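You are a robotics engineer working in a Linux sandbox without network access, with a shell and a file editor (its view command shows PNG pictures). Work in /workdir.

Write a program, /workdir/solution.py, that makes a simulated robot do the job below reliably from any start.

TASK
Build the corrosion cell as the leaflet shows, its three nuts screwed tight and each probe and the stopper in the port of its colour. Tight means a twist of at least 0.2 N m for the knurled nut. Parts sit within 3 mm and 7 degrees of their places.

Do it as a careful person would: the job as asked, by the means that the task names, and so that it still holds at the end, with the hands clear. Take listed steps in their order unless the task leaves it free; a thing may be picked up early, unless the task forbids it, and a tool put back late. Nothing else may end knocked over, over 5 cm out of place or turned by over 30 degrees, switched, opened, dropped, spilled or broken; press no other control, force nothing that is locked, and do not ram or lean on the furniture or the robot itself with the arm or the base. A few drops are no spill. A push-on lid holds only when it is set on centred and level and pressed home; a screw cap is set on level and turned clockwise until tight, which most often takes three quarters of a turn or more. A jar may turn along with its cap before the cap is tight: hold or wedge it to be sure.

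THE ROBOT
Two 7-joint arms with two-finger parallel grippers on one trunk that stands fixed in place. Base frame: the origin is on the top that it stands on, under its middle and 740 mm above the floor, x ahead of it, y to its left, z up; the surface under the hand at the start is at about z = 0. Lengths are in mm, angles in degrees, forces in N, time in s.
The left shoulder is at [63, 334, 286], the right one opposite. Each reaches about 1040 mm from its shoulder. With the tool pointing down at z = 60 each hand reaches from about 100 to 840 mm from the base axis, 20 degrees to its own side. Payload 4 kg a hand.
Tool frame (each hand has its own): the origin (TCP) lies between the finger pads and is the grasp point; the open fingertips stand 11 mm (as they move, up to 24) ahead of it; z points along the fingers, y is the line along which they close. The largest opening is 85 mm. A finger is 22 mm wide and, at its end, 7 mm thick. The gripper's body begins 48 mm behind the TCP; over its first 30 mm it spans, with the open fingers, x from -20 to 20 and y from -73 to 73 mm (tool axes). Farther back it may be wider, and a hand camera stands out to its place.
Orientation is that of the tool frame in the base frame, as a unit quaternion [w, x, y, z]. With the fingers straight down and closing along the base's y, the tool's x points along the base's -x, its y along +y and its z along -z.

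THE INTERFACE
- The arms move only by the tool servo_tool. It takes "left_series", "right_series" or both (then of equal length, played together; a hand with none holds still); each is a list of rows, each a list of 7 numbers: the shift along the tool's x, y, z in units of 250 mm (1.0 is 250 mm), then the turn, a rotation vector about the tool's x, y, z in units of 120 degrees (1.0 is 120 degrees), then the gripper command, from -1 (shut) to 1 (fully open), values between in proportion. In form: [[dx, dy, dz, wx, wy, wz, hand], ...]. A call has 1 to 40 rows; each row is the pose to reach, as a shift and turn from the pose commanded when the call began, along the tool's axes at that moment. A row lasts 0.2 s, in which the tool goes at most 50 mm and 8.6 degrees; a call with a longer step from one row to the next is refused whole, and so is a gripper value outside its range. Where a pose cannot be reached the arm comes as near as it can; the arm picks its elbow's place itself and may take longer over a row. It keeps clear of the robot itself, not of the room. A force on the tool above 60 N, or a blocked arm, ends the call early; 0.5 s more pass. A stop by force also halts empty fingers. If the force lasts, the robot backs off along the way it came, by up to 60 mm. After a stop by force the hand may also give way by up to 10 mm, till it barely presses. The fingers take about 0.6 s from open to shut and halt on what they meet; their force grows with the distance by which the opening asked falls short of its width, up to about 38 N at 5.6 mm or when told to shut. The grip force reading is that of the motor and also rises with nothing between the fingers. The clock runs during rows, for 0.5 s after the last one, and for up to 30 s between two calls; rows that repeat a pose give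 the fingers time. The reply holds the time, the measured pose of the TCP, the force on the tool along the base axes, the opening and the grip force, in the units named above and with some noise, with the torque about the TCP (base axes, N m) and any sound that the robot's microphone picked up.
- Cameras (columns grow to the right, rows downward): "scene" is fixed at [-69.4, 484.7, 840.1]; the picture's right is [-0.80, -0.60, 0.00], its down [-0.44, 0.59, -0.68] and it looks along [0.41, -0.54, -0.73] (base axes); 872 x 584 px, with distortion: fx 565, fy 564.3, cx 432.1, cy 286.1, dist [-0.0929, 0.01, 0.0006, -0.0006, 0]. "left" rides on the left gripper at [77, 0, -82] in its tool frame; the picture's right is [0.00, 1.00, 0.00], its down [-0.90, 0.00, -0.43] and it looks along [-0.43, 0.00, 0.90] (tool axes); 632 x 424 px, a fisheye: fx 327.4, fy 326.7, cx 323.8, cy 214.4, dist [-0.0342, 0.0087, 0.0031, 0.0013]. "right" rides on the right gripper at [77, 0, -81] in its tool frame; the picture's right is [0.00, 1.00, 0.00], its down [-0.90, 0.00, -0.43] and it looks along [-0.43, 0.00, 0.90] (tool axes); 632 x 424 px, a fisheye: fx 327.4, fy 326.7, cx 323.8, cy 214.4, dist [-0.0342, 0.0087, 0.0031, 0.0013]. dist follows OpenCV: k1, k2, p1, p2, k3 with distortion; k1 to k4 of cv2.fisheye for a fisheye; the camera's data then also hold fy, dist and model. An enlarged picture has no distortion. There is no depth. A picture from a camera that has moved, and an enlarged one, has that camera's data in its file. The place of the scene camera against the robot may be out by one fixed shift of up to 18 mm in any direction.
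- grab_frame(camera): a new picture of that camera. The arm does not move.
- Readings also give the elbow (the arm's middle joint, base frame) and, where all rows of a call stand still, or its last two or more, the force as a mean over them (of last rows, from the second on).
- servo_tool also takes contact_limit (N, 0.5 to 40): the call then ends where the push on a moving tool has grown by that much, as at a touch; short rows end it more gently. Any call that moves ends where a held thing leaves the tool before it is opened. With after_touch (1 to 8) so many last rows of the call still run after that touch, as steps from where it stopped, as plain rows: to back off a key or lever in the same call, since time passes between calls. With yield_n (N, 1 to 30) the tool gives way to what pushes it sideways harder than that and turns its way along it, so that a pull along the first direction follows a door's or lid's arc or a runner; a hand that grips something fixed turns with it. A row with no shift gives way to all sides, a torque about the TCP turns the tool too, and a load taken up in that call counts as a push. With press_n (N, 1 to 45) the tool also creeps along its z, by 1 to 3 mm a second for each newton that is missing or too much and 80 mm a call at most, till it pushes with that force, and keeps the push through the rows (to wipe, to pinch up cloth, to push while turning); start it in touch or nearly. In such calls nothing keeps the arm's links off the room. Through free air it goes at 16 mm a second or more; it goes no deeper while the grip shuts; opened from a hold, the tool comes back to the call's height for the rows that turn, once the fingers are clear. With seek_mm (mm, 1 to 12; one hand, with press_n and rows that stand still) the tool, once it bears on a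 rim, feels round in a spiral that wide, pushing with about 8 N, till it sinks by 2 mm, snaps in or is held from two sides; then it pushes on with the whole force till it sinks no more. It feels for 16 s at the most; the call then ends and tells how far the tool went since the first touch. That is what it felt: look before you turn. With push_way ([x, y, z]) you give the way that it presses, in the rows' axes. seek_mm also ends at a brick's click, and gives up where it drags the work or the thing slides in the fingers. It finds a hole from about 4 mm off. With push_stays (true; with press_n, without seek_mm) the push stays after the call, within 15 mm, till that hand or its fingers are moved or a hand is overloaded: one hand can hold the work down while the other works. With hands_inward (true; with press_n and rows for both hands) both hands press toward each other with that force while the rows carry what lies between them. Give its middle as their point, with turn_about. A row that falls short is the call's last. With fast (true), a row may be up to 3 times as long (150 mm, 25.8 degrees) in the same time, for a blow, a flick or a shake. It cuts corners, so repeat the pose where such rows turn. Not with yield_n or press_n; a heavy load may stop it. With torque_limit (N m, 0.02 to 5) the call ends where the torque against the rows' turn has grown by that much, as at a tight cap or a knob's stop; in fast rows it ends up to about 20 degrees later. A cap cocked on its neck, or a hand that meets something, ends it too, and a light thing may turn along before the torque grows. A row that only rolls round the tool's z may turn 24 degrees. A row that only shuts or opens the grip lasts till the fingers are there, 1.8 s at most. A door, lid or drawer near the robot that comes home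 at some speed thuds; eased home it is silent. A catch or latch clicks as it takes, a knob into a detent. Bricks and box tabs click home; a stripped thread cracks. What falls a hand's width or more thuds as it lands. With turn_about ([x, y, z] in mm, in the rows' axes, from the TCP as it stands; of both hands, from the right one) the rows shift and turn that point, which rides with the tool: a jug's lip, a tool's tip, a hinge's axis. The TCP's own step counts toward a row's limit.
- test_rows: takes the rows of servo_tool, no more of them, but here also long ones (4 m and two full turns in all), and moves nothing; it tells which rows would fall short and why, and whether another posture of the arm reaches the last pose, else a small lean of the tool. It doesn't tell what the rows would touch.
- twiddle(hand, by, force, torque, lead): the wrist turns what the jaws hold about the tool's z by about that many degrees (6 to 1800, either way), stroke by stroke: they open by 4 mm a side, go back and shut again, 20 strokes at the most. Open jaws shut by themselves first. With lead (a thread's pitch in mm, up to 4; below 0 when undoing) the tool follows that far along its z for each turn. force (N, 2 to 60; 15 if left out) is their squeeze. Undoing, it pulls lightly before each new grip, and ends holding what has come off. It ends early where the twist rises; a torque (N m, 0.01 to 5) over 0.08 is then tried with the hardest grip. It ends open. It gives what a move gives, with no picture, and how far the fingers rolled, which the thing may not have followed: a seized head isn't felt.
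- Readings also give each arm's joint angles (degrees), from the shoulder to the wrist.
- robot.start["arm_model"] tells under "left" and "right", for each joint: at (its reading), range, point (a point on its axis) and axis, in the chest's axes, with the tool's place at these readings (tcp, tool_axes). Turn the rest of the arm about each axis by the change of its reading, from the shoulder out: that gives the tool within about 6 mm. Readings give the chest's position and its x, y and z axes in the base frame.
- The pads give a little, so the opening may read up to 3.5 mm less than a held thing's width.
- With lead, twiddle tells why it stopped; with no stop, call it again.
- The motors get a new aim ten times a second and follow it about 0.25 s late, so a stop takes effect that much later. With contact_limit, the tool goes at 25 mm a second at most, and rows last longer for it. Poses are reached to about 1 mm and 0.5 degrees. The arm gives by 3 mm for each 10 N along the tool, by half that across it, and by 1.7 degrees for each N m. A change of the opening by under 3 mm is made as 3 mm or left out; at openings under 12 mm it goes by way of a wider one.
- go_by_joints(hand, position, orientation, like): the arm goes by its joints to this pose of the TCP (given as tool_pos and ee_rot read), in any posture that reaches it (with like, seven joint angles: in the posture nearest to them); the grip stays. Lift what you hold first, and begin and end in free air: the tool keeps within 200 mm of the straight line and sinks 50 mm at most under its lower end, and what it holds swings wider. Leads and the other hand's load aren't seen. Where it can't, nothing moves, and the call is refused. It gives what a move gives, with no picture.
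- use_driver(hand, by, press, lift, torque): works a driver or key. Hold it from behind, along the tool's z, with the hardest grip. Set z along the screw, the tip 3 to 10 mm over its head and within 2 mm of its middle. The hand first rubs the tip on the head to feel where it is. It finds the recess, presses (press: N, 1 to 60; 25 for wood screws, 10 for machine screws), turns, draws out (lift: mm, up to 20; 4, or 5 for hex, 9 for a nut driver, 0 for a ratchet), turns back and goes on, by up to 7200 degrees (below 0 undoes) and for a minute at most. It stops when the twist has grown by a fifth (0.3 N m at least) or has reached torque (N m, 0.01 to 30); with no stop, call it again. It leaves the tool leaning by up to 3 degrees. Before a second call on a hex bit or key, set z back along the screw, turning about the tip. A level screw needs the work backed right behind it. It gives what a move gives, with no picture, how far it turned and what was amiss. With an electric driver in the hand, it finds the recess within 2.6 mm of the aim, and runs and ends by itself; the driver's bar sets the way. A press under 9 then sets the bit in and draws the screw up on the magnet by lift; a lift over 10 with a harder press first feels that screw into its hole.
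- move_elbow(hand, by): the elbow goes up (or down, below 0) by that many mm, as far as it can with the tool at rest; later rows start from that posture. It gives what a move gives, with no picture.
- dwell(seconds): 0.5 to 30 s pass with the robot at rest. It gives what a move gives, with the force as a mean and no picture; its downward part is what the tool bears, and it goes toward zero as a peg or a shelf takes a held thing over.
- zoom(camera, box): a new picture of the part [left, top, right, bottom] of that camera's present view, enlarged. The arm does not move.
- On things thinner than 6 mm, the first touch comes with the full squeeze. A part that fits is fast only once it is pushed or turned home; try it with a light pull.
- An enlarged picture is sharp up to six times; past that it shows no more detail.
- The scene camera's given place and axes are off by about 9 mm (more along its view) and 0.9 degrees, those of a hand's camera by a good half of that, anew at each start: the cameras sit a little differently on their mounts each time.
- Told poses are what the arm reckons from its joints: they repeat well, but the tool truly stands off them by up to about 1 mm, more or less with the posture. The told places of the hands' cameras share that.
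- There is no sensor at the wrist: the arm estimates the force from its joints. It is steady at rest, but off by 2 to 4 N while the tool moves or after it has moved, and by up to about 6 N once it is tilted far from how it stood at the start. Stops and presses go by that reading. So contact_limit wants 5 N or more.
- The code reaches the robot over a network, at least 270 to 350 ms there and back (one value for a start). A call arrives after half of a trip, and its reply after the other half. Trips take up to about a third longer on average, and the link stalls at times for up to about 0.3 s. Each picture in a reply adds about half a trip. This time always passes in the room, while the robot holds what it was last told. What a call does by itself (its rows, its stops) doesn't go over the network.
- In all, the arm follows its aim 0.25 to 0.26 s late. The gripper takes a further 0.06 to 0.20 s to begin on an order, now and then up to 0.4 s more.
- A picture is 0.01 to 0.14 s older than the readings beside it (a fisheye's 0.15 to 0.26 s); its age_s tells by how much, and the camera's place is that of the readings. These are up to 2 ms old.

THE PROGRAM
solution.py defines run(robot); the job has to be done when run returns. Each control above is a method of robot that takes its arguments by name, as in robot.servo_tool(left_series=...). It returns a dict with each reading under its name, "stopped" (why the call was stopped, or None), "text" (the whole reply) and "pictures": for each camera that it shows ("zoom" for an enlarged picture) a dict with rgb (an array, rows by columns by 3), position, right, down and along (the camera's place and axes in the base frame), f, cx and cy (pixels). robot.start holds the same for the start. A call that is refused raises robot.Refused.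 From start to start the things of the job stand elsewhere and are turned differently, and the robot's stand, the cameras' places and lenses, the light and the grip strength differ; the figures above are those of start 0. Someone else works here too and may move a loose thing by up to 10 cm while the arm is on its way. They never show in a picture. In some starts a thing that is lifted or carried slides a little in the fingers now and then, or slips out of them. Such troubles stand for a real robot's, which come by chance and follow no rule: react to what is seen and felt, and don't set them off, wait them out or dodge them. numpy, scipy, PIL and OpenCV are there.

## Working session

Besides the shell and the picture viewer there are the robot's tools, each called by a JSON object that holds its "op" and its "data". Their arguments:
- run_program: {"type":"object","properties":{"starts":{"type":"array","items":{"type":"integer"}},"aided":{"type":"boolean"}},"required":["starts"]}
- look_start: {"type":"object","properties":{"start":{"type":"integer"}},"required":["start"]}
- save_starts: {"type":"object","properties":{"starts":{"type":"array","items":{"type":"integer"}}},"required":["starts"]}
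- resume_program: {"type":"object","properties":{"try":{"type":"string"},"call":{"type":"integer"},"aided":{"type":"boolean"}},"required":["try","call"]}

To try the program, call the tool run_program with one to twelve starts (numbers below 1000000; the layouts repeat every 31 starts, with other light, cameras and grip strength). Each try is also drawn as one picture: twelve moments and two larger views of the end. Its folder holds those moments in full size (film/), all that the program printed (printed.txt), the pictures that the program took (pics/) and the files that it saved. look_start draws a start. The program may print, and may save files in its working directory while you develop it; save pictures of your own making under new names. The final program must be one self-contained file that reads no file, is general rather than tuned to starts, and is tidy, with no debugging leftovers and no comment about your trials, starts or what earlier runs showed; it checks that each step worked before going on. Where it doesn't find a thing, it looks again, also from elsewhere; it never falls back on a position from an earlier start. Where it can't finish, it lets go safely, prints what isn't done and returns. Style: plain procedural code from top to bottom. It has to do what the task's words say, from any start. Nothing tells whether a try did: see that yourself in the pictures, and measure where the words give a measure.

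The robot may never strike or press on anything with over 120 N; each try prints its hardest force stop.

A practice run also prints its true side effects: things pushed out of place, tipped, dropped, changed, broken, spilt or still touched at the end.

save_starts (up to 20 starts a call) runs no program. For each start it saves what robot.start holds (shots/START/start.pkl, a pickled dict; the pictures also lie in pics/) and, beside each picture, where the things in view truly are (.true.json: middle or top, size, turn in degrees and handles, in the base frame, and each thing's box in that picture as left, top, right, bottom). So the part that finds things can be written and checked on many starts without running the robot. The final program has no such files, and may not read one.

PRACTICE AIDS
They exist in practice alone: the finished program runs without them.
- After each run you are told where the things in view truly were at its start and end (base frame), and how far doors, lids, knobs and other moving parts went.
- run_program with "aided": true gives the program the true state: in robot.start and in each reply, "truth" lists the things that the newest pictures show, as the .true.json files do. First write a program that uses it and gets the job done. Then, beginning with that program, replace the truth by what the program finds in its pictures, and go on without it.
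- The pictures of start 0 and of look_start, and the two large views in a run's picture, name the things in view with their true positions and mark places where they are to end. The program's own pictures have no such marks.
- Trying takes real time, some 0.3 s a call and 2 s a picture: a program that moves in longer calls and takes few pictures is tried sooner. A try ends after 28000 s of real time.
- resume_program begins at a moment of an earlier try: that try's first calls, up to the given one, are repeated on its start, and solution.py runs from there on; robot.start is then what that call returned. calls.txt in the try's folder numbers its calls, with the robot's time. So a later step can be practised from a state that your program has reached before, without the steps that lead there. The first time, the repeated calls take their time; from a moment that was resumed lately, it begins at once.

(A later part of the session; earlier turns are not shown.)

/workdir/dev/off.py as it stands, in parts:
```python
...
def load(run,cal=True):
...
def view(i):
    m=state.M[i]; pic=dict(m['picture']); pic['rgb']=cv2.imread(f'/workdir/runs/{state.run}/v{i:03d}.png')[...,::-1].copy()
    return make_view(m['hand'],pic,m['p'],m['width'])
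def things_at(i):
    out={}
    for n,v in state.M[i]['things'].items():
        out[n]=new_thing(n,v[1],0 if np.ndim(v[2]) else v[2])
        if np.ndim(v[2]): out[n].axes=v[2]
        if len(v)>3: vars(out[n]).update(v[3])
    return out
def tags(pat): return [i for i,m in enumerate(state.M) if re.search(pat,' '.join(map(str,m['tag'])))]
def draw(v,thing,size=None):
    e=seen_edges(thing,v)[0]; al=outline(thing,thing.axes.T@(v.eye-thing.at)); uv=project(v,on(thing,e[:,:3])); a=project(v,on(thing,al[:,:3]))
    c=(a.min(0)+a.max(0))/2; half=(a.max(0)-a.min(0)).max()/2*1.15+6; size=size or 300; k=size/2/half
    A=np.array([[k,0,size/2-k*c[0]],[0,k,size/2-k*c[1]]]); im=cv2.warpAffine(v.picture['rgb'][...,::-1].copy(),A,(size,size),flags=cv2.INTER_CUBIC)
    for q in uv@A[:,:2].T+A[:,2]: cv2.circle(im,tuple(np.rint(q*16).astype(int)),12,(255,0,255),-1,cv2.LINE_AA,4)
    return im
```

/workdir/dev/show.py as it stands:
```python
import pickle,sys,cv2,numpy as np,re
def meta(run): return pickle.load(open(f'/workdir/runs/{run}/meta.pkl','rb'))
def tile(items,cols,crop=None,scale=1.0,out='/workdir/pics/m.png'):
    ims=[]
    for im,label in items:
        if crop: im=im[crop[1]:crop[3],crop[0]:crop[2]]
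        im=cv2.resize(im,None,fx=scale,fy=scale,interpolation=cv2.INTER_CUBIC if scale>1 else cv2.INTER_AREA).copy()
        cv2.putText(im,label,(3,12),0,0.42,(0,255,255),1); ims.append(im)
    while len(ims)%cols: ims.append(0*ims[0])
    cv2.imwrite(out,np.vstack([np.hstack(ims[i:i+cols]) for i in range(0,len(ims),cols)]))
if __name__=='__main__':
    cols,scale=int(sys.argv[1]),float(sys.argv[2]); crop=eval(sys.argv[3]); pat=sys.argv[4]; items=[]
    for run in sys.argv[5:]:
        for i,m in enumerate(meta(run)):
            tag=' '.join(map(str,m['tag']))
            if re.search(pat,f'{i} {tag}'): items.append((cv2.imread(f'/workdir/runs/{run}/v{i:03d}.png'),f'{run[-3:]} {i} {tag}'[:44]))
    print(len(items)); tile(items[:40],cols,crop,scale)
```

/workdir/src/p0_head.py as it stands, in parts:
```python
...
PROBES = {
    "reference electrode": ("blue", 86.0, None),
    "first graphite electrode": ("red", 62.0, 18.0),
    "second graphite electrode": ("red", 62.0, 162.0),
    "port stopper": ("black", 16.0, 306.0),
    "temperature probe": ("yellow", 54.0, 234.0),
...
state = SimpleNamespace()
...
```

{"op": "run_program", "data": {"starts": [67,70,71,72,73,75,78,79,80,81], "aided": true}}

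```text
start 67: the program ran to its end; ended at 1767 s after 737 calls; force stops 0; side effects: none; picture: runs/018_start67/film.png
truly, at the start (base frame, mm): cell base middle [296.0, 93.0, 61.0], turned -89.0 degrees; polished sample disc middle [362.0, 513.0, 7.0], turned 15.0 degrees; masking cap middle [241.0, 496.0, 6.0], turned 146.0 degrees; cell tube middle [43.0, 150.0, 40.0], turned 179.0 degrees; cell lid middle [504.0, 347.0, 15.0], turned 108.0 degrees; graphite electrode middle [344.0, -56.0, 84.0], turned -177.0 degrees; graphite electrode middle [297.0, -158.0, 84.0], turned -177.0 degrees; gas tube middle [295.0, -108.0, 82.0], turned -177.0 degrees; temperature probe middle [349.0, -156.0, 88.0], turned -177.0 degrees; port stopper middle [293.0, -58.0, 105.0], turned -177.0 degrees; reference electrode middle [347.0, -106.0, 72.0], turned -177.0 degrees; knurled nut middle [219.0, -221.0, 8.0], turned 27.0 degrees; knurled nut middle [442.0, 38.0, 8.0], turned 91.0 degrees; knurled nut middle [194.0, -58.0, 8.0], turned -141.0 degrees; electrode holder middle [321.0, -107.0, 50.0], turned -87.0 degrees; leaflet middle [595.0, -74.0, 133.0], turned -87.0 degrees
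truly, at the end (base frame, mm): cell base middle [297.0, 93.0, 61.0], turned -90.0 degrees; masking cap middle [297.0, 94.0, 25.0], turned 115.0 degrees; cell tube middle [297.0, 94.0, 54.0], turned 160.0 degrees; cell lid middle [306.0, 94.0, 109.0], turned -90.0 degrees; graphite electrode middle [309.0, 129.0, 87.0], turned -98.0 degrees; graphite electrode middle [309.0, 60.0, 87.0], turned -137.0 degrees; gas tube middle [334.0, 94.0, 86.0], turned -117.0 degrees; temperature probe middle [269.0, 115.0, 91.0], turned -177.0 degrees; port stopper middle [268.0, 73.0, 109.0], turned 162.0 degrees; reference electrode middle [298.0, 94.0, 95.0], turned -167.0 degrees; knurled nut middle [273.0, 29.0, 112.0], turned 61.0 degrees; knurled nut middle [366.0, 94.0, 112.0], turned 45.0 degrees; knurled nut middle [273.0, 158.0, 112.0], turned -55.0 degrees; steel coupon middle [309.0, -665.0, 116.0], turned -89.0 degrees; steel coupon middle [370.0, -664.0, 116.0], turned -91.0 degrees; steel coupon middle [249.0, -664.0, 116.0], turned -89.0 degrees

start 70: the program ran to its end; ended at 3026 s after 1240 calls; force stops 0; side effects: none; picture: runs/018_start70/film.png
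truly, at the start (base frame, mm): cell base middle [298.0, -13.0, 61.0], turned -85.0 degrees; polished sample disc middle [199.0, 343.0, 7.0], turned -21.0 degrees; masking cap middle [366.0, 256.0, 6.0], turned 76.0 degrees; cell tube middle [209.0, 208.0, 40.0], turned -41.0 degrees; cell lid middle [499.0, 289.0, 15.0], turned 99.0 degrees; graphite electrode middle [392.0, -164.0, 84.0], turned 176.0 degrees; graphite electrode middle [334.0, -260.0, 84.0], turned 176.0 degrees; gas tube middle [337.0, -210.0, 82.0], turned 176.0 degrees; temperature probe middle [385.0, -263.0, 88.0], turned 176.0 degrees; port stopper middle [340.0, -160.0, 105.0], turned 176.0 degrees; reference electrode middle [389.0, -213.0, 72.0], turned 176.0 degrees; knurled nut middle [154.0, -18.0, 8.0], turned 23.0 degrees; knurled nut middle [426.0, -77.0, 8.0], turned 91.0 degrees; knurled nut middle [314.0, -373.0, 8.0], turned -13.0 degrees; electrode holder middle [363.0, -212.0, 50.0], turned -94.0 degrees; leaflet middle [567.0, -136.0, 133.0], turned -93.0 degrees
truly, at the end (base frame, mm): cell base middle [298.0, -13.0, 61.0], turned -85.0 degrees; masking cap middle [298.0, -13.0, 25.0], turned 40.0 degrees; cell tube middle [298.0, -13.0, 54.0], turned -70.0 degrees; cell lid middle [306.0, -13.0, 109.0], turned -85.0 degrees; graphite electrode middle [312.0, -46.0, 87.0], turned -94.0 degrees; graphite electrode middle [306.0, 22.0, 87.0], turned -135.0 degrees; gas tube middle [400.0, 27.0, 15.0], turned 80.0 degrees; temperature probe middle [267.0, 6.0, 91.0], turned -34.0 degrees; port stopper middle [271.0, -36.0, 109.0], turned 165.0 degrees; reference electrode middle [298.0, -13.0, 95.0], turned -174.0 degrees; knurled nut middle [367.0, -7.0, 112.0], turned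 69.0 degrees; knurled nut middle [280.0, -80.0, 112.0], turned 160.0 degrees; knurled nut middle [269.0, 50.0, 112.0], turned 94.0 degrees; steel coupon middle [308.0, -765.0, 116.0], turned -89.0 degrees; steel coupon middle [370.0, -764.0, 116.0], turned -91.0 degrees; steel coupon middle [249.0, -764.0, 116.0], turned -89.0 degrees
Stopped: the gas tube goes neither to its seat nor back. Not done: gas tube.

start 71: the program ran to its end; ended at 1725 s after 726 calls; force stops 0; side effects: none; picture: runs/018_start71/film.png
truly, at the start (base frame, mm): cell base middle [283.0, -1.0, 61.0], turned 177.0 degrees; polished sample disc middle [233.0, 148.0, 7.0], turned -86.0 degrees; masking cap middle [131.0, 138.0, 6.0], turned -67.0 degrees; cell tube middle [331.0, 264.0, 40.0], turned -22.0 degrees; cell lid middle [524.0, 249.0, 15.0], turned 91.0 degrees; graphite electrode middle [387.0, -218.0, 84.0], turned 176.0 degrees; graphite electrode middle [329.0, -315.0, 84.0], turned 176.0 degrees; gas tube middle [332.0, -265.0, 82.0], turned 176.0 degrees; temperature probe middle [381.0, -318.0, 88.0], turned 176.0 degrees; port stopper middle [335.0, -215.0, 105.0], turned 176.0 degrees; reference electrode middle [384.0, -268.0, 72.0], turned 176.0 degrees; knurled nut middle [405.0, 146.0, 8.0], turned -27.0 degrees; knurled nut middle [426.0, -98.0, 8.0], turned 134.0 degrees; knurled nut middle [249.0, -317.0, 8.0], turned 72.0 degrees; electrode holder middle [358.0, -267.0, 50.0], turned -94.0 degrees; leaflet middle [564.0, -104.0, 133.0], turned -88.0 degrees
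truly, at the end (base frame, mm): cell base middle [283.0, -1.0, 61.0], turned 177.0 degrees; masking cap middle [282.0, -1.0, 25.0], turned -87.0 degrees; cell tube middle [284.0, -1.0, 54.0], turned -81.0 degrees; cell lid middle [283.0, -9.0, 109.0], turned 177.0 degrees; graphite electrode middle [317.0, -14.0, 87.0], turned 176.0 degrees; graphite electrode middle [249.0, -10.0, 87.0], turned 136.0 degrees; gas tube middle [281.0, -36.0, 86.0], turned -104.0 degrees; temperature probe middle [306.0, 27.0, 91.0], turned -134.0 degrees; port stopper middle [264.0, 29.0, 109.0], turned -133.0 degrees; reference electrode middle [283.0, 0.0, 95.0], turned -164.0 degrees; knurled nut middle [280.0, -70.0, 112.0], turned -73.0 degrees; knurled nut middle [349.0, 19.0, 112.0], turned -137.0 degrees; knurled nut middle [220.0, 26.0, 112.0], turned 131.0 degrees; steel coupon middle [308.0, -765.0, 116.0], turned -89.0 degrees; steel coupon middle [370.0, -764.0, 116.0], turned -91.0 degrees; steel coupon middle [249.0, -764.0, 116.0], turned -89.0 degrees

start 72: the program ran to its end; ended at 1998 s after 792 calls; force stops 0; side effects: none; picture: runs/018_start72/film.png
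truly, at the start (base frame, mm): cell base middle [279.0, -41.0, 61.0], turned 176.0 degrees; polished sample disc middle [42.0, 202.0, 7.0], turned -112.0 degrees; masking cap middle [282.0, 282.0, 6.0], turned -135.0 degrees; cell tube middle [228.0, 165.0, 40.0], turned 12.0 degrees; cell lid middle [429.0, 209.0, 15.0], turned -90.0 degrees; graphite electrode middle [250.0, -224.0, 84.0], turned -161.0 degrees; graphite electrode middle [233.0, -336.0, 84.0], turned -161.0 degrees; gas tube middle [217.0, -288.0, 82.0], turned -161.0 degrees; temperature probe middle [283.0, -319.0, 88.0], turned -161.0 degrees; port stopper middle [201.0, -241.0, 105.0], turned -161.0 degrees; reference electrode middle [266.0, -272.0, 72.0], turned -161.0 degrees; knurled nut middle [126.0, -87.0, 8.0], turned -40.0 degrees; knurled nut middle [442.0, -72.0, 8.0], turned -98.0 degrees; knurled nut middle [453.0, -212.0, 8.0], turned -118.0 degrees; electrode holder middle [242.0, -280.0, 50.0], turned -71.0 degrees; leaflet middle [604.0, -115.0, 133.0], turned -90.0 degrees
truly, at the end (base frame, mm): cell base middle [279.0, -41.0, 61.0], turned 176.0 degrees; masking cap middle [278.0, -40.0, 25.0], turned -165.0 degrees; cell tube middle [279.0, -41.0, 54.0], turned -8.0 degrees; cell lid middle [279.0, -49.0, 109.0], turned 176.0 degrees; graphite electrode middle [245.0, -49.0, 87.0], turned -31.0 degrees; graphite electrode middle [313.0, -54.0, 87.0], turned -140.0 degrees; gas tube middle [277.0, -76.0, 86.0], turned 139.0 degrees; temperature probe middle [303.0, -13.0, 91.0], turned -142.0 degrees; port stopper middle [260.0, -10.0, 109.0], turned -141.0 degrees; reference electrode middle [280.0, -40.0, 95.0], turned 168.0 degrees; knurled nut middle [216.0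, -12.0, 112.0], turned -105.0 degrees; knurled nut middle [274.0, -109.0, 112.0], turned -165.0 degrees; knurled nut middle [345.0, -22.0, 112.0], turned -144.0 degrees; steel coupon middle [308.0, -765.0, 116.0], turned -89.0 degrees; steel coupon middle [370.0, -764.0, 116.0], turned -91.0 degrees; steel coupon middle [249.0, -764.0, 116.0], turned -89.0 degrees
Turned home, but not felt to be tight: third nut.

start 73: the program ran to its end; ended at 1958 s after 824 calls; force stops 0; side effects: none; picture: runs/018_start73/film.png
truly, at the start (base frame, mm): cell base middle [235.0, 211.0, 61.0], turned -66.0 degrees; polished sample disc middle [276.0, 564.0, 7.0], turned -126.0 degrees; masking cap middle [320.0, 381.0, 6.0], turned -164.0 degrees; cell tube middle [137.0, 534.0, 40.0], turned -91.0 degrees; cell lid middle [487.0, 392.0, 15.0], turned -76.0 degrees; graphite electrode middle [318.0, 22.0, 84.0], turned 158.0 degrees; graphite electrode middle [232.0, -51.0, 84.0], turned 158.0 degrees; gas tube middle [251.0, -5.0, 82.0], turned 158.0 degrees; temperature probe middle [281.0, -70.0, 88.0], turned 158.0 degrees; port stopper middle [270.0, 42.0, 105.0], turned 158.0 degrees; reference electrode middle [299.0, -24.0, 72.0], turned 158.0 degrees; knurled nut middle [371.0, -158.0, 8.0], turned -123.0 degrees; knurled nut middle [205.0, -171.0, 8.0], turned -27.0 degrees; knurled nut middle [99.0, -127.0, 8.0], turned -120.0 degrees; leaflet middle [596.0, -20.0, 133.0], turned -86.0 degrees; electrode holder middle [275.0, -14.0, 50.0], turned -112.0 degrees
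truly, at the end (base frame, mm): cell base middle [235.0, 212.0, 61.0], turned -66.0 degrees; masking cap middle [235.0, 211.0, 25.0], turned -154.0 degrees; cell tube middle [236.0, 211.0, 54.0], turned 159.0 degrees; cell lid middle [243.0, 215.0, 109.0], turned -66.0 degrees; graphite electrode middle [231.0, 248.0, 87.0], turned -92.0 degrees; graphite electrode middle [259.0, 185.0, 87.0], turned -121.0 degrees; gas tube middle [268.0, 226.0, 86.0], turned 119.0 degrees; temperature probe middle [200.0, 219.0, 91.0], turned 49.0 degrees; port stopper middle [217.0, 181.0, 109.0], turned 168.0 degrees; reference electrode middle [235.0, 212.0, 95.0], turned -161.0 degrees; knurled nut middle [298.0, 239.0, 112.0], turned -99.0 degrees; knurled nut middle [187.0, 261.0, 112.0], turned -41.0 degrees; knurled nut middle [240.0, 143.0, 112.0], turned -122.0 degrees; steel coupon middle [309.0, -615.0, 116.0], turned -89.0 degrees; steel coupon middle [370.0, -614.0, 116.0], turned -91.0 degrees; steel coupon middle [249.0, -614.0, 116.0], turned -89.0 degrees
Turned home, but not felt to be tight: second nut.

start 75: the program ran to its end; ended at 2414 s after 958 calls; force stops 0; side effects: none; picture: runs/018_start75/film.png
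truly, at the start (base frame, mm): cell base middle [376.0, 10.0, 61.0], turned 75.0 degrees; polished sample disc middle [264.0, 240.0, 7.0], turned 172.0 degrees; masking cap middle [200.0, 117.0, 6.0], turned 88.0 degrees; cell tube middle [248.0, 343.0, 40.0], turned -99.0 degrees; cell lid middle [466.0, 302.0, 15.0], turned 118.0 degrees; graphite electrode middle [421.0, -161.0, 84.0], turned 169.0 degrees; graphite electrode middle [351.0, -249.0, 84.0], turned 169.0 degrees; gas tube middle [361.0, -200.0, 82.0], turned 169.0 degrees; temperature probe middle [402.0, -259.0, 88.0], turned 169.0 degrees; port stopper middle [370.0, -151.0, 105.0], turned 169.0 degrees; reference electrode middle [412.0, -210.0, 72.0], turned 169.0 degrees; knurled nut middle [226.0, 27.0, 8.0], turned 10.0 degrees; knurled nut middle [89.0, -218.0, 8.0], turned -157.0 degrees; knurled nut middle [370.0, -380.0, 8.0], turned -13.0 degrees; electrode holder middle [386.0, -205.0, 50.0], turned -101.0 degrees; leaflet middle [602.0, -98.0, 133.0], turned -90.0 degrees
truly, at the end (base frame, mm): cell base middle [376.0, 11.0, 61.0], turned 74.0 degrees; masking cap middle [376.0, 10.0, 25.0], turned 128.0 degrees; cell tube middle [377.0, 11.0, 54.0], turned -29.0 degrees; cell lid middle [367.0, 13.0, 109.0], turned 74.0 degrees; graphite electrode middle [374.0, 47.0, 87.0], turned -111.0 degrees; graphite electrode middle [356.0, -19.0, 87.0], turned -151.0 degrees; gas tube middle [341.0, 20.0, 86.0], turned -152.0 degrees; temperature probe middle [398.0, -17.0, 91.0], turned -70.0 degrees; port stopper middle [410.0, 23.0, 109.0], turned 130.0 degrees; reference electrode middle [376.0, 11.0, 95.0], turned -171.0 degrees; knurled nut middle [381.0, -58.0, 112.0], turned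 -128.0 degrees; knurled nut middle [416.0, 67.0, 112.0], turned 130.0 degrees; knurled nut middle [309.0, 29.0, 112.0], turned -25.0 degrees; steel coupon middle [309.0, -715.0, 116.0], turned -89.0 degrees; steel coupon middle [370.0, -714.0, 116.0], turned -91.0 degrees; steel coupon middle [249.0, -714.0, 116.0], turned -89.0 degrees

start 78: the program ran to its end; ended at 2496 s after 1047 calls; force stops 0; side effects: none; picture: runs/018_start78/film.png
truly, at the start (base frame, mm): cell base middle [299.0, 10.0, 61.0], turned -88.0 degrees; polished sample disc middle [109.0, 104.0, 7.0], turned 85.0 degrees; masking cap middle [205.0, 435.0, 6.0], turned -82.0 degrees; cell tube middle [232.0, 262.0, 40.0], turned -166.0 degrees; cell lid middle [454.0, 276.0, 15.0], turned -126.0 degrees; graphite electrode middle [374.0, -140.0, 84.0], turned 177.0 degrees; graphite electrode middle [317.0, -237.0, 84.0], turned 177.0 degrees; gas tube middle [319.0, -187.0, 82.0], turned 177.0 degrees; temperature probe middle [369.0, -240.0, 88.0], turned 177.0 degrees; port stopper middle [322.0, -137.0, 105.0], turned 177.0 degrees; reference electrode middle [371.0, -190.0, 72.0], turned 177.0 degrees; knurled nut middle [387.0, -347.0, 8.0], turned 19.0 degrees; knurled nut middle [251.0, -328.0, 8.0], turned -80.0 degrees; knurled nut middle [459.0, -14.0, 8.0], turned -171.0 degrees; leaflet middle [604.0, -74.0, 133.0], turned -88.0 degrees; electrode holder middle [345.0, -189.0, 50.0], turned -93.0 degrees
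truly, at the end (base frame, mm): cell base middle [299.0, 10.0, 61.0], turned -88.0 degrees; masking cap middle [299.0, 10.0, 25.0], turned -163.0 degrees; cell tube middle [299.0, 10.0, 54.0], turned 164.0 degrees; cell lid middle [307.0, 10.0, 109.0], turned -88.0 degrees; graphite electrode middle [308.0, 45.0, 87.0], turned -93.0 degrees; graphite electrode middle [311.0, -23.0, 87.0], turned -133.0 degrees; gas tube middle [335.0, 11.0, 86.0], turned -123.0 degrees; temperature probe middle [268.0, 30.0, 91.0], turned -33.0 degrees; port stopper middle [270.0, -12.0, 109.0], turned 167.0 degrees; reference electrode middle [299.0, 10.0, 95.0], turned 176.0 degrees; knurled nut middle [368.0, 13.0, 112.0], turned 66.0 degrees; knurled nut middle [278.0, -56.0, 112.0], turned -68.0 degrees; knurled nut middle [272.0, 74.0, 112.0], turned 160.0 degrees; steel coupon middle [309.0, -715.0, 116.0], turned -89.0 degrees; steel coupon middle [370.0, -714.0, 116.0], turned -91.0 degrees; steel coupon middle [249.0, -714.0, 116.0], turned -89.0 degrees

start 79: the program ran to its end; ended at 1844 s after 795 calls; force stops 0; side effects: none; picture: runs/018_start79/film.png
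truly, at the start (base frame, mm): cell base middle [308.0, 95.0, 61.0], turned -99.0 degrees; polished sample disc middle [227.0, 461.0, 7.0], turned -123.0 degrees; masking cap middle [354.0, 458.0, 6.0], turned -111.0 degrees; cell tube middle [225.0, 312.0, 40.0], turned 12.0 degrees; cell lid middle [504.0, 349.0, 15.0], turned 10.0 degrees; graphite electrode middle [328.0, -91.0, 84.0], turned -162.0 degrees; graphite electrode middle [310.0, -202.0, 84.0], turned -162.0 degrees; gas tube middle [294.0, -155.0, 82.0], turned -162.0 degrees; temperature probe middle [359.0, -187.0, 88.0], turned -162.0 degrees; port stopper middle [279.0, -107.0, 105.0], turned -162.0 degrees; reference electrode middle [344.0, -139.0, 72.0], turned -162.0 degrees; knurled nut middle [125.0, 42.0, 8.0], turned -130.0 degrees; knurled nut middle [342.0, -342.0, 8.0], turned 9.0 degrees; knurled nut middle [157.0, -88.0, 8.0], turned 13.0 degrees; electrode holder middle [319.0, -147.0, 50.0], turned -72.0 degrees; leaflet middle [587.0, -75.0, 133.0], turned -84.0 degrees
truly, at the end (base frame, mm): cell base middle [308.0, 95.0, 61.0], turned -99.0 degrees; masking cap middle [307.0, 95.0, 25.0], turned 79.0 degrees; cell tube middle [308.0, 96.0, 54.0], turned 22.0 degrees; cell lid middle [316.0, 94.0, 109.0], turned -99.0 degrees; graphite electrode middle [313.0, 60.0, 87.0], turned -103.0 degrees; graphite electrode middle [324.0, 128.0, 87.0], turned -142.0 degrees; gas tube middle [344.0, 89.0, 86.0], turned -114.0 degrees; temperature probe middle [282.0, 120.0, 91.0], turned 178.0 degrees; port stopper middle [276.0, 79.0, 109.0], turned 158.0 degrees; reference electrode middle [308.0, 95.0, 95.0], turned -172.0 degrees; knurled nut middle [274.0, 35.0, 112.0],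 turned -170.0 degrees; knurled nut middle [294.0, 163.0, 112.0], turned 66.0 degrees; knurled nut middle [376.0, 84.0, 112.0], turned -17.0 degrees; steel coupon middle [309.0, -665.0, 116.0], turned -89.0 degrees; steel coupon middle [370.0, -664.0, 116.0], turned -91.0 degrees; steel coupon middle [249.0, -664.0, 116.0], turned -89.0 degrees

start 80: the program ran to its end; ended at 879 s after 409 calls; force stops 0; side effects: none; picture: runs/018_start80/film.png
truly, at the start (base frame, mm): cell base middle [338.0, -136.0, 61.0], turned 137.0 degrees; polished sample disc middle [115.0, -37.0, 7.0], turned 118.0 degrees; masking cap middle [-55.0, -71.0, 6.0], turned -42.0 degrees; cell tube middle [61.0, -143.0, 40.0], turned 113.0 degrees; cell lid middle [194.0, 108.0, 15.0], turned 79.0 degrees; graphite electrode middle [472.0, -254.0, 84.0], turned -144.0 degrees; graphite electrode middle [488.0, -365.0, 84.0], turned -144.0 degrees; gas tube middle [459.0, -325.0, 82.0], turned -144.0 degrees; temperature probe middle [530.0, -335.0, 88.0], turned -144.0 degrees; port stopper middle [430.0, -284.0, 105.0], turned -144.0 degrees; reference electrode middle [501.0, -295.0, 72.0], turned -144.0 degrees; knurled nut middle [426.0, -451.0, 8.0], turned -132.0 degrees; knurled nut middle [242.0, -264.0, 8.0], turned -40.0 degrees; knurled nut middle [517.0, -203.0, 8.0], turned -51.0 degrees; leaflet middle [586.0, -40.0, 133.0], turned -47.0 degrees; electrode holder middle [480.0, -310.0, 50.0], turned -54.0 degrees
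truly, at the end (base frame, mm): cell base middle [338.0, -136.0, 61.0], turned 137.0 degrees; masking cap middle [338.0, -137.0, 25.0], turned 58.0 degrees; cell tube middle [338.0, -137.0, 54.0], turned 123.0 degrees; cell lid middle [333.0, -143.0, 109.0], turned 137.0 degrees; graphite electrode middle [472.0, -254.0, 84.0], turned -144.0 degrees; graphite electrode middle [488.0, -365.0, 84.0], turned -144.0 degrees; gas tube middle [459.0, -325.0, 82.0], turned -144.0 degrees; temperature probe middle [530.0, -335.0, 88.0], turned -144.0 degrees; port stopper middle [430.0, -284.0, 105.0], turned -144.0 degrees; reference electrode middle [501.0, -295.0, 72.0], turned -144.0 degrees; knurled nut middle [426.0, -451.0, 8.0], turned -132.0 degrees; knurled nut middle [291.0, -187.0, 118.0], turned -21.0 degrees; knurled nut middle [517.0, -203.0, 8.0], turned -51.0 degrees
Stopped: the right arm finds no way to the third nut. Not done: nuts, reference electrode, first graphite electrode, second graphite electrode, port stopper, temperature probe, gas tube.

start 81: the program ran to its end; ended at 1755 s after 705 calls; force stops 0; side effects: none; picture: runs/018_start81/film.png
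truly, at the start (base frame, mm): cell base middle [208.0, -32.0, 61.0], turned 24.0 degrees; polished sample disc middle [380.0, 171.0, 7.0], turned -21.0 degrees; masking cap middle [281.0, 355.0, 6.0], turned -34.0 degrees; cell tube middle [205.0, 164.0, 40.0], turned -14.0 degrees; cell lid middle [544.0, 205.0, 15.0], turned 87.0 degrees; graphite electrode middle [444.0, -142.0, 84.0], turned 177.0 degrees; graphite electrode middle [387.0, -239.0, 84.0], turned 177.0 degrees; gas tube middle [390.0, -189.0, 82.0], turned 177.0 degrees; temperature probe middle [439.0, -242.0, 88.0], turned 177.0 degrees; port stopper middle [392.0, -139.0, 105.0], turned 177.0 degrees; reference electrode middle [442.0, -192.0, 72.0], turned 177.0 degrees; knurled nut middle [375.0, 106.0, 8.0], turned -26.0 degrees; knurled nut middle [430.0, 10.0, 8.0], turned 140.0 degrees; knurled nut middle [327.0, -416.0, 8.0], turned -48.0 degrees; electrode holder middle [416.0, -190.0, 50.0], turned -93.0 degrees; leaflet middle [593.0, -148.0, 133.0], turned -92.0 degrees
truly, at the end (base frame, mm): cell base middle [208.0, -32.0, 61.0], turned 24.0 degrees; masking cap middle [207.0, -32.0, 25.0], turned -64.0 degrees; cell tube middle [208.0, -32.0, 54.0], turned -54.0 degrees; cell lid middle [205.0, -25.0, 109.0], turned 24.0 degrees; graphite electrode middle [172.0, -36.0, 87.0], turned -163.0 degrees; graphite electrode middle [235.0, -8.0, 87.0], turned 157.0 degrees; gas tube middle [194.0, 1.0, 86.0], turned -92.0 degrees; temperature probe middle [200.0, -68.0, 91.0], turned -103.0 degrees; port stopper middle [239.0, -51.0, 109.0], turned -103.0 degrees; reference electrode middle [208.0, -32.0, 95.0], turned -164.0 degrees; knurled nut middle [180.0, 31.0, 112.0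], turned -100.0 degrees; knurled nut middle [157.0, -80.0, 112.0], turned 96.0 degrees; knurled nut middle [276.0, -28.0, 112.0], turned 19.0 degrees; steel coupon middle [309.0, -765.0, 116.0], turned -89.0 degrees; steel coupon middle [370.0, -764.0, 116.0], turned -91.0 degrees; steel coupon middle [249.0, -764.0, 116.0], turned -89.0 degrees
```

```bash
cd /workdir; cp -r src dev/src_018; tail -22 runs/018_start80/log.txt | grep -v "view \|truth" | cut -c1-420; python3 dev/sum.py runs/018_start* 2>&1 | cut -c1-330 | head -60
```

```text
## 853 1147 fit third nut [291.45, -187.64, 120.77] [0.05, -0.0, 0.14] 19.95 0.19 0.86
## 853 1147 fit lid [337.78, -137.23, 94.34] [0.07, -0.01, -0.0] 137.18 0.00 0.87
   397 servo l [290.5, -185.9, 136.7] F [0.2, -1.2, 2.4] Tz 0.0 w 26.6 24.8 j [67, 43, 2, 75, -2, 62, 6] {'press_n': 8, 'seek_mm': 3, 'push_way': [-0.0028288448816753547, 1.934884153250883e-19, 0.999995998810313]} ['the left tool went since the first touch: [-1.0, 0.8, -10.5]', 'stopped in row 2 (left hand): it sank and bears again, or is held from two sides; the commanded pose is now the measured one']
## 857 1157 touch third nut [-0.84, 0.88, -0.17]
   398 servo l [290.4, -185.8, 136.6] F [0.3, -1.0, 2.0] Tz -0.03 w 39.6 0.1 j [67, 43, 2, 75, -2, 62, 6]  
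   399 servo l [290.3, -185.1, 247.3] F [0.0, 1.5, 1.0] Tz 0.06 w 39.6 0.0 j [66, 37, 2, 64, -1, 78, 5]  
## 861 1161 after third nut
## 862 1163 fit lid [337.9, -136.74, 94.49] [0.12, 0.49, 0.15] 137.02 0.00 0.90
## 862 1163 fit third nut [290.04, -186.66, 110.34] [-0.34, -0.07, 0.0] 19.95 0.00 0.94
   402 servo r [328.1, -555.0, 420.0] F [0.1, -1.2, 0.0] Tz -0.06 w 38.5 0.1 j [-39, 5, 2, 80, 0, 94, 0]  
   403 servo l [290.5, -185.6, 330.2] F [0.7, 0.9, 0.3] Tz -0.04 w 39.6 0.0 j [66, 36, 1, 51, -1, 93, 5]  
   REFUSED go_by_joints left position=[328.12 554.98 420.00] it found no way there; nothing moved
   REFUSED go_by_joints right position=[290.04 -186.66 330.00] it found no way there; nothing moved
   404 go_by r [434.2, -264.1, 399.9] F [2.0, -1.5, -0.9] Tz 0.11 w 38.5 0.0 j [10, 9, 0, 80, 0, 92, 0]  
   REFUSED go_by_joints right position=[290.04 -186.66 330.00] it found no way there; nothing moved
   405 go_by l [327.7, 555.7, 419.6] F [2.5, 0.3, 0.8] Tz -0.08 w 39.6 0.0 j [-34, 5, 7, 81, -1, 95, 1]  
   406 go_by r [327.7, -555.3, 419.9] F [0.1, -1.8, -0.6] Tz -0.04 w 38.5 0.1 j [-37, 5, 4, 81, -1, 94, 1]  
## 879 1177 end
Traceback (most recent call last):
  File "/workdir/dev/sum.py", line 4, in <module>
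    L=open(f'/workdir/runs/{run}/log.txt').read().split('\n'); out=[]; tag=''; touch=[]; grip=0; last=''
      ~~~~^^^^^^^^^^^^^^^^^^^^^^^^^^^^^^^^
FileNotFoundError: [Errno 2] No such file or directory: '/workdir/runs/runs/018_start67/log.txt'
```

```bash
cd /workdir && python3 dev/sum.py $(ls runs | grep ^018) 2>&1 | cut -c1-300 | head -70
```

```text
018_start67 grip 37.5 | 319:low(cap@take0 0.05) 322:find_again cap 632:touch third nut [0.31, 0.0, 10.6] SEEK T0.9 F1.5 F1.4 T0.9 T1.5 T0.8 T1.1 T1.8 T0.6 T1.4 T2.0 T0.4 1683:low(probe@lifted 0.31) 1746:low(probe@enter 0.34) 

018_start70 grip 32.6 | 226:SLIP(gripped disc at [199.4, 343.1, 88.2]) 229:find_again disc 410:REFUSED go_by_joints right position=[257.84 191.37 330.00] it found no way there; nothing moved 592:touch third nut [-0.44, 0.31, 8.93] SEEK F1.4 F1.8 F2.0 T0.8 T1.3 F1.4 F1.0 T1.2 T0.8 T0.9 F1.9 T1.1 F1.4

018_start71 grip 38.8 | 384:SLIP(lifted lid at [533.6, 248.2, 211.7]) 392:find_again lid F1.8 742:touch first nut [-0.1, 0.03, 9.29] SEEK F1.7 F2.0 T2.0 T1.6 T1.8 T2.4 T1.5 T2.1 T2.7 T2.1 T2.5 1705:low(probe@enter 0.32) 

018_start72 grip 37.5 | F0.9 691:touch first nut [-0.39, -0.61, 9.35] SEEK F1.6 F1.9 T0.3 T1.2 1108:jump(lid@stand [0.2, 2.5, 0.3] 0.96) T2.4 T0.1 T1.4 1241:jump(lid@stand [0.0, 2.7, 0.2] 0.96) T3.2 T0.5 F1.5 T4.2 F1.6 1487:jump(nut@turned [0.2, -0.5, 2.6] 0.7) T5.1 T1.5 1557:jump(lid@stand [0.3, 2.

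018_start73 grip 23.7 | 287:REFUSED go_by_joints right position=[328.12 -554.98 420.00] it found no way there; nothing moved F2.1 F0.5 F2.2 T2.5 T-0.0 T1.8 T3.0 T0.0 T1.8 T3.3 T-0.1 T1.1 T3.5 T3.7 T3.9 1772:low(probe@over 0.21) 

018_start75 grip 20.7 | 229:SLIP(gripped disc at [263.6, 239.9, 138.0]) 233:find_again disc 730:SLIP(lifted second nut at [370.2, -380.3, 198.0]) 733:find_again second nut T1.3 1059:SLIP(lifted third nut at [226.5, 27.1, 197.3]) 1065:find_again third nut 1283:touch third nut [0.19, 0.15, -2.41] F0.9

018_start78 grip 34.5 | 225:SLIP(gripped disc at [109.3, 104.2, 137.3]) 229:find_again disc 303:REFUSED go_by_joints left position=[-148.87 -139.77 330.00] it found no way there; nothing moved 303:REFUSED go_by_joints left position=[-148.87 -139.77 330.00] it found no way there; nothing moved 326:RE

018_start79 grip 24.5 | 315:SLIP(lifted cap at [312.3, 144.2, 163.5]) 320:find_again cap 610:touch first nut [-0.48, -0.04, 8.76] SEEK F1.4 768:touch second nut [0.0, 0.02, 9.92] SEEK F1.6 984:touch third nut [-0.18, -0.1, 9.73] SEEK F1.3 T0.8 T1.4 T0.8 T0.9 T1.4 T0.7 T0.8 T1.5 F1.1 T0.9 1619:low(pr

018_start80 grip 25.3 | 278:SLIP(lifted disc at [338.1, -136.4, 138.4]) 284:find_again disc 396:SLIP(lifted disc at [314.0, -37.3, 171.6]) 399:find_again disc 528:touch disc [-0.01, -0.09, 2.28] 558:jump(disc@lifted [-0.3, -0.1, -2.5] 0.76) 852:touch third nut [0.15, 0.04, 10.09] SEEK 862:REFUSED go

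018_start81 grip 27.6 | 544:jump(lid@stand [-1.2, 3.0, 0.0] 0.94) F2.4 695:touch third nut [0.38, -0.22, 11.0] 697:low(nut@touch 0.4) SEEK 707:touch third nut [-0.73, 0.29, 1.71] 731:jump(lid@stand [-1.1, 3.0, -0.6] 0.97) T1.9 880:touch second nut [-0.05, 0.16, 10.0] SEEK F1.9 1026:jump(lid@stand [-

base@after:0.86/0.96 base@enter:0.69/0.93 base@lifted:0.97/0.97 base@over:0.84/0.96 base@study:0.86/0.93 cap@after:0.76/0.84 cap@enter:0.77/0.87 cap@lifted:0.64/0.79 cap@over:0.72/0.82 cap@take0:0.05/0.94 cap@take45:0.84/0.94 disc@after:0.66/0.72 disc@enter:0.48/0.78 disc@lifted:0.30/0.80 disc@over:
```

```bash
cd /workdir && awk '/plan gas tube/{f=1} f' runs/018_start70/log.txt | grep "touch\|plan \|failed\|found\|left the tool\|carry\|find_again" | cut -c1-170 | awk '/touch/{n++; if(n>2)next} !/touch/{n=0} 1'; awk '/found gas tube/{f=1} f' runs/018_start70/log.txt | awk '/gripped/{f=1} f' | grep -v "candidate\|view" | cut -c1-200 | head -30
```

```text
## 1803 2974 plan gas tube {lean=0 tip=0.00 side=1 skew=0 width=16.80 hand=right take=20.00 leave=30.00 goal={name=gas tube kind=probe at=[333.42, -10.04, 104.66] axes=[[
## 1831 2993 carry gas tube 7.39 269.29 0 0.00 0.00
## 1853 3021 touch gas tube [-0.44, -0.34, -1.1]
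## 1858 3028 find_again gas tube
## 1958 3096 found gas tube [331.01, -7.13, 103.65] [0.14, -0.14, 0.98] 0.60
## 1958 3097 plan gas tube {lean=40 tip=0.00 side=1 skew=0 width=16.80 hand=right take=0.00 leave=0.00 goal={name=gas tube kind=probe at=[334.57, -10.21, 104.65] axes=[[0
## 1975 3106 find_again gas tube
## 2039 3162 found gas tube [330.87, -7.04, 103.65] [0.14, -0.14, 0.98] 0.58
## 2039 3164 plan gas tube {lean=40 tip=0.00 side=1 skew=0 width=16.80 hand=left take=0.00 leave=0.00 goal={name=gas tube kind=probe at=[334.57, -10.21, 104.65] axes=[[0.
## 2062 3183 find_again gas tube
## 2167 3282 found gas tube [331.12, -6.73, 103.65] [0.14, -0.14, 0.98] 0.56
## 2167 3283 plan gas tube {lean=0 tip=0.00 side=1 skew=0 width=16.80 hand=left take=0.00 leave=-10.00 goal={name=gas tube kind=probe at=[334.57, -10.21, 104.65] axes=[[0
## 2196 3305 find_again gas tube
## 2300 3410 found gas tube [330.93, -6.85, 103.65] [0.14, -0.14, 0.98] 0.56
## 2300 3412 plan gas tube {lean=35 tip=0.00 side=1 skew=0 width=16.80 hand=left take=0.00 leave=-10.00 goal={name=gas tube kind=probe at=[334.57, -10.21, 104.65] axes=[[
## 2329 3435 find_again gas tube
## 2398 3502 found gas tube [331.16, -6.69, 103.58] [0.13, -0.15, 0.98] 0.63
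## 2398 3503 plan gas tube {lean=35 tip=0.00 side=1 skew=0 width=16.80 hand=right take=0.00 leave=-10.00 goal={name=gas tube kind=probe at=[334.57, -10.21, 104.65] axes=[
## 2422 3525 find_again gas tube
## 2522 3609 found gas tube [331.26, -6.59, 103.58] [0.13, -0.15, 0.98] 0.55
## 2522 3609 plan gas tube {lean=10 tip=0.00 side=1 skew=0 width=16.80 hand=left take=-30.00 leave=-20.00 goal={name=gas tube kind=probe at=[334.57, -10.21, 104.65] axes=
## 2550 3634 find_again gas tube
## 2616 3692 found gas tube [334.44, -10.53, 104.65] [0.0, 0.0, 1.0] 0.54
## 2616 3693 plan gas tube {lean=0 tip=0.00 side=1 skew=0 width=16.80 hand=right take=0.00 leave=30.00 goal={name=gas tube kind=probe at=[334.57, -10.21, 104.65] axes=[[0
## 2639 3709 find_again gas tube
## 2823 3876 found gas tube [337.28, -16.07, 109.04] [-0.06, 0.13, 0.99] 0.67
## 2823 3876 plan gas tube {lean=0 tip=0.00 side=1 skew=0 width=16.80 hand=right take=10.00 leave=10.00 goal={name=gas tube kind=probe at=[334.57, -10.21, 104.65] axes=[[
## 2852 3912 carry gas tube 5.33 266.42 0 0.00 0.00
## 2867 3936 touch gas tube [-0.3, 1.07, 75.08]
## 2875 3960 touch gas tube [-0.17, 0.11, 75.37]
## 2932 4105 carry gas tube 5.44 271.76 0 0.00 0.00
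## 2948 4124 touch gas tube [0.03, 0.11, 74.69]
## 2957 4145 touch gas tube [0.44, 0.28, 74.8]
## 2848 3901 gripped gas tube
   1108 servo r [338.6, -11.9, 249.1] F [0.4, 2.0, 0.6] Tz 0.06 w 17.2 31.3 j [47, 19, -3, 95, 1, 66, -39]  
## 2851 3909 lifted gas tube
   truth 226 [([334.0, -12.0, 197.0], -174.0, 2, [144.0, 249.0])]
## 2852 3912 fit gas tube [339.08, -11.99, 222.31] [0.03, -0.1, 3.45] -0.01 2.24 0.54
## 2852 3912 fit lid [299.0, -13.53, 94.83] [0.2, -0.35, 0.18] -85.17 0.00 0.88
## 2852 3912 carry gas tube 5.33 266.42 0 0.00 0.00
   1111 servo r [338.4, -11.6, 266.1] F [0.0, 2.6, -0.8] Tz 0.08 w 17.2 31.9 j [47, 18, -3, 93, 1, 69, -39]  
   1112 servo r [335.7, -10.2, 265.9] F [0.5, 2.3, 0.1] Tz 0.09 w 17.2 31.5 j [46, 19, -3, 91, 0, 71, -39]  
   1113 servo r [335.2, -10.7, 251.6] F [0.2, 2.4, 1.3] Tz 0.18 w 17.2 31.9 j [46, 20, -3, 93, 0, 69, -39]  
## 2858 3919 over gas tube
   truth 227 [([329.0, -11.0, 200.0], -175.0, 2, [147.0, 252.0])]
## 2859 3922 fit gas tube [334.53, -10.92, 223.64] [-0.1, -0.05, -1.27] -0.58 0.18 0.24
## 2859 3923 fit lid [298.93, -13.34, 94.78] [-0.06, 0.18, -0.05] -85.22 0.00 0.91
   1116 servo r [335.4, -10.4, 211.4] F [0.2, 2.4, -0.2] Tz 0.2 w 17.2 32.1 j [46, 22, -3, 98, 0, 62, -38] {'contact_limit': 12} 
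## 2863 3927 enter gas tube (0, 0)
   truth 228 [([329.0, -10.0, 160.0], -175.0, 3, [107.0, 212.0])]
## 2864 3930 fit gas tube [334.83, -10.78, 183.33] [0.02, -0.26, -1.68] -0.24 0.09 0.53
## 2864 3930 fit lid [298.96, -13.48, 94.66] [0.03, -0.13, -0.13] -85.17 0.00 0.85
   1119 servo r [335.0, -9.0, 208.0] F [0.4, 2.6, 1.5] Tz 0.14 w 16.8 31.3 j [46, 22, -3, 98, 0, 61, -38] {'contact_limit': 8} ["stopped in row 6 (right hand): the force on the tool changed by as much
## 2867 3936 touch gas tube [-0.3, 1.07, 75.08]
   truth 229 [([329.0, -10.0, 156.0], -175.0, 3, [104.0, 208.0])]
## 2868 3945 fit gas tube [334.52, -9.69, 179.94] [0.08, -0.2, 0.21] -0.24 0.09 0.46
## 2868 3945 fit lid [298.72, -13.35, 94.65] [-0.24, 0.13, -0.01] -85.23 0.00 0.84
   1122 servo r [335.0, -9.7, 212.7] F [1.3, 2.8, 0.1] Tz -0.06 w 16.8 32.0 j [46, 22, -3, 98, 0, 62, -38]  
   1123 servo r [335.0, -9.8, 212.6] F [1.4, 2.8, 0.0] Tz -0.06 w 16.8 31.8 j [46, 22, -3, 98, 0, 62, -38] {'contact_limit': 12} 
## 2871 3953 enter gas tube (0, 0)
   truth 230 [([329.0, -10.0, 161.0], -175.0, 3, [108.0, 213.0])]
## 2873 3957 fit gas tube [334.58, -10.53, 184.6] [0.07, -0.15, 0.06] -0.24 0.09 0.41
## 2873 3957 fit lid [298.88, -13.46, 94.63] [0.16, -0.11, -0.02] -85.18 0.00 0.84
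```

```bash
cd /workdir && awk '/## 1853 3021 touch/{f=1} f' runs/018_start70/log.txt | grep -v "servo\|go_by\|cal " | cut -c1-170 | head -22; cat > /tmp/t7.py <<'E'
import sys; sys.path.insert(0,'/workdir/dev')
from off import *
load('018_start70'); i=tags('after gas tube')[0]; state.things=things_at(i); v=view(i); th=state.things['gas tube']; print(vars(th))
items=[(draw(v,th,300),'after'),(cv2.resize(v.picture['rgb'][100:400,170:470,::-1],(300,300)),'raw')]
for j in (i+4,i+5):
    items.append((draw(view(j),th,300),str(j)))
tile(items,4)
E
python3 /tmp/t7.py
```

```text
## 1853 3021 touch gas tube [-0.44, -0.34, -1.1]
## 1857 3026 after gas tube
   truth 139 [([334.0, -10.0, 86.0], -172.0, 0, [34.0, 138.0])]
   view 139
## 1858 3028 fit lid [298.79, -13.18, 94.65] [-0.15, 0.11, -0.19] -85.26 0.00 0.93
## 1858 3028 fit gas tube [334.32, -10.7, 102.23] [0.05, -0.08, -2.61] 10.43 0.00 0.36
## 1858 3028 find_again gas tube
   view 140
   view 141
   view 142
## 1883 3046 candidate gas tube [334.27, -10.62, 104.84] best [341.66, -1.84, 117.84] 0.00 0.31 84
## 1883 3047 candidate gas tube [336.0, -12.0, 100.0] best [341.08, -7.39, 108.15] 90.00 0.44 199
## 1883 3049 candidate gas tube [339.0, -6.0, 104.65] best [334.93, -6.57, 126.87] 9.64 0.60 153
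   view 143
   view 144
   view 145
## 1921 3073 candidate gas tube [339.0, -6.0, 104.65] best [332.71, -8.51, 118.87] 10.00 0.45 153
   view 146
   view 147
   view 148
## 1958 3096 candidate gas tube [336.0, -12.0, 100.0] best [332.87, -8.9, 116.39] 11.40 0.60 141
## 1958 3096 found gas tube [331.01, -7.13, 103.65] [0.14, -0.14, 0.98] 0.60
{'name': 'gas tube', 'kind': 'probe', 'at': array([334.27, -10.62, 104.84]), 'axes': array([[ 0.98, -0.18,  0.  ],
       [ 0.18,  0.98,  0.  ],
       [-0.  , -0.  ,  1.  ]]), 'in_port': True}
```

View /workdir/pics/m.png

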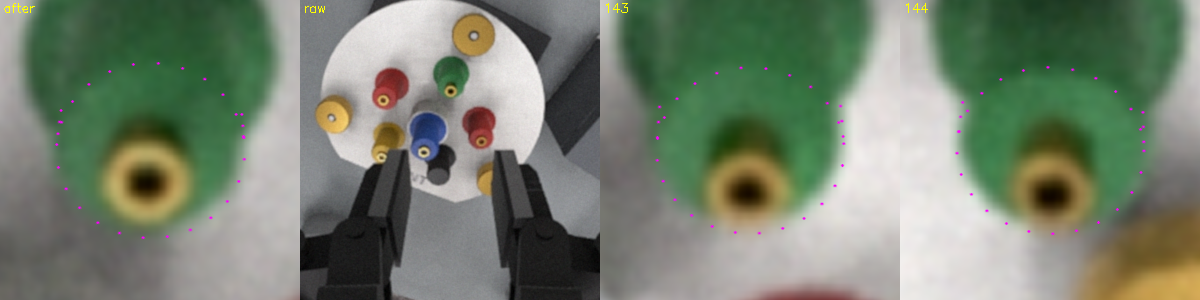

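```bash
cd /workdir && python3 - <<'E'
import glob,re,collections,numpy as np
D=collections.defaultdict(list)
for f in glob.glob('runs/01[48]_start*/log.txt'):
    tag=None
    for l in open(f):
        m=re.match(r'## \d+ \d+ (take|lifted|over|enter|after|touch|stand|turned|study|find_again) (.*)',l)
        if m: tag=m.group(1)+(m.group(2)[-2:].strip() if m.group(1)=='take' else ''); continue
        m=re.match(r'## \d+ \d+ fit (.*?) \[(.*?)\] \[(.*?)\] \S+ \S+ (\S+)',l)
        if m and m.group(1) not in('lid','base','disc','cap','tube','holder') and 'nut' not in m.group(1): D[m.group(1).replace('first ','').replace('second ','')[:4],tag].append((float(m.group(4)),eval(m.group(3))[2]))
for k in sorted(D):
    a=np.array(D[k]); print(k,len(a),'sup',np.sort(a[:,0])[:3],'med %.2f'%np.median(a[:,0]),'dz %.1f..%.1f'%(a[:,1].min(),a[:,1].max()))
E
cat > /tmp/t7.py <<'E'
import sys; sys.path.insert(0,'/workdir/dev')
from off import *
items=[]
for run in ('018_start67','018_start79'):
  load(run)
  for n in PROBES:
    if 'second' in n: continue
    i=tags('after '+n)[0]; state.things=things_at(i); items.append((draw(view(i),state.things[n],200),n[:9]))
tile(items,5)
E
python3 /tmp/t7.py
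```

```text
('gas ', 'after') 17 sup [0.36 0.49 0.51] med 0.57 dz -2.6..1.0
('gas ', 'enter') 33 sup [0.1  0.22 0.31] med 0.46 dz -9.6..6.3
('gas ', 'lifted') 19 sup [0.39 0.47 0.49] med 0.56 dz -0.3..4.0
('gas ', 'over') 19 sup [0.24 0.44 0.44] med 0.59 dz -1.3..0.2
('gas ', 'take0') 23 sup [0.28 0.29 0.32] med 0.71 dz 0.0..0.0
('gas ', 'take45') 25 sup [0.33 0.39 0.43] med 0.77 dz 0.0..0.0
('gas ', 'touch') 16 sup [0.17 0.29 0.34] med 0.46 dz -9.7..5.9
('grap', 'after') 34 sup [0.43 0.46 0.46] med 0.59 dz -1.3..0.7
('grap', 'enter') 34 sup [0.37 0.44 0.45] med 0.64 dz -0.9..1.5
('grap', 'lifted') 34 sup [0.48 0.52 0.54] med 0.65 dz -0.6..0.8
('grap', 'over') 34 sup [0.21 0.25 0.44] med 0.60 dz -8.0..1.1
('grap', 'take0') 35 sup [0.7  0.73 0.74] med 0.78 dz 0.0..0.0
('grap', 'take45') 35 sup [0.85 0.85 0.86] med 0.93 dz 0.0..0.0
('grap', 'touch') 1 sup [0.42] med 0.42 dz -9.6..-9.6
('port', 'after') 17 sup [0.43 0.43 0.44] med 0.51 dz -1.9..0.5
('port', 'enter') 17 sup [0.49 0.53 0.53] med 0.60 dz -0.2..0.3
('port', 'lifted') 17 sup [0.47 0.58 0.58] med 0.64 dz -1.0..0.9
('port', 'over') 17 sup [0.57 0.62 0.63] med 0.67 dz -0.4..0.2
('port', 'take0') 17 sup [0.74 0.75 0.76] med 0.78 dz 0.0..0.0
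('port', 'take45') 17 sup [0.83 0.83 0.83] med 0.87 dz 0.0..0.0
('refe', 'after') 17 sup [0.46 0.46 0.53] med 0.63 dz -2.0..0.4
('refe', 'enter') 17 sup [0.58 0.61 0.64] med 0.67 dz -0.2..0.2
('refe', 'lifted') 17 sup [0.54 0.56 0.59] med 0.63 dz 0.1..0.9
('refe', 'over') 17 sup [0.61 0.62 0.64] med 0.67 dz -2.3..0.3
('refe', 'take0') 17 sup [0.69 0.7  0.7 ] med 0.75 dz 0.0..0.0
('refe', 'take45') 17 sup [0.85 0.87 0.88] med 0.90 dz 0.0..0.0
('temp', 'after') 17 sup [0.54 0.6  0.64] med 0.75 dz -1.1..0.9
('temp', 'enter') 17 sup [0.41 0.5  0.52] med 0.66 dz -0.3..1.5
('temp', 'lifted') 17 sup [0.31 0.41 0.56] med 0.67 dz -0.2..1.9
('temp', 'over') 17 sup [0.56 0.58 0.62] med 0.66 dz -1.2..0.3
('temp', 'take0') 17 sup [0.68 0.73 0.73] med 0.81 dz 0.0..0.0
('temp', 'take45') 17 sup [0.88 0.91 0.91] med 0.95 dz 0.0..0.0
```

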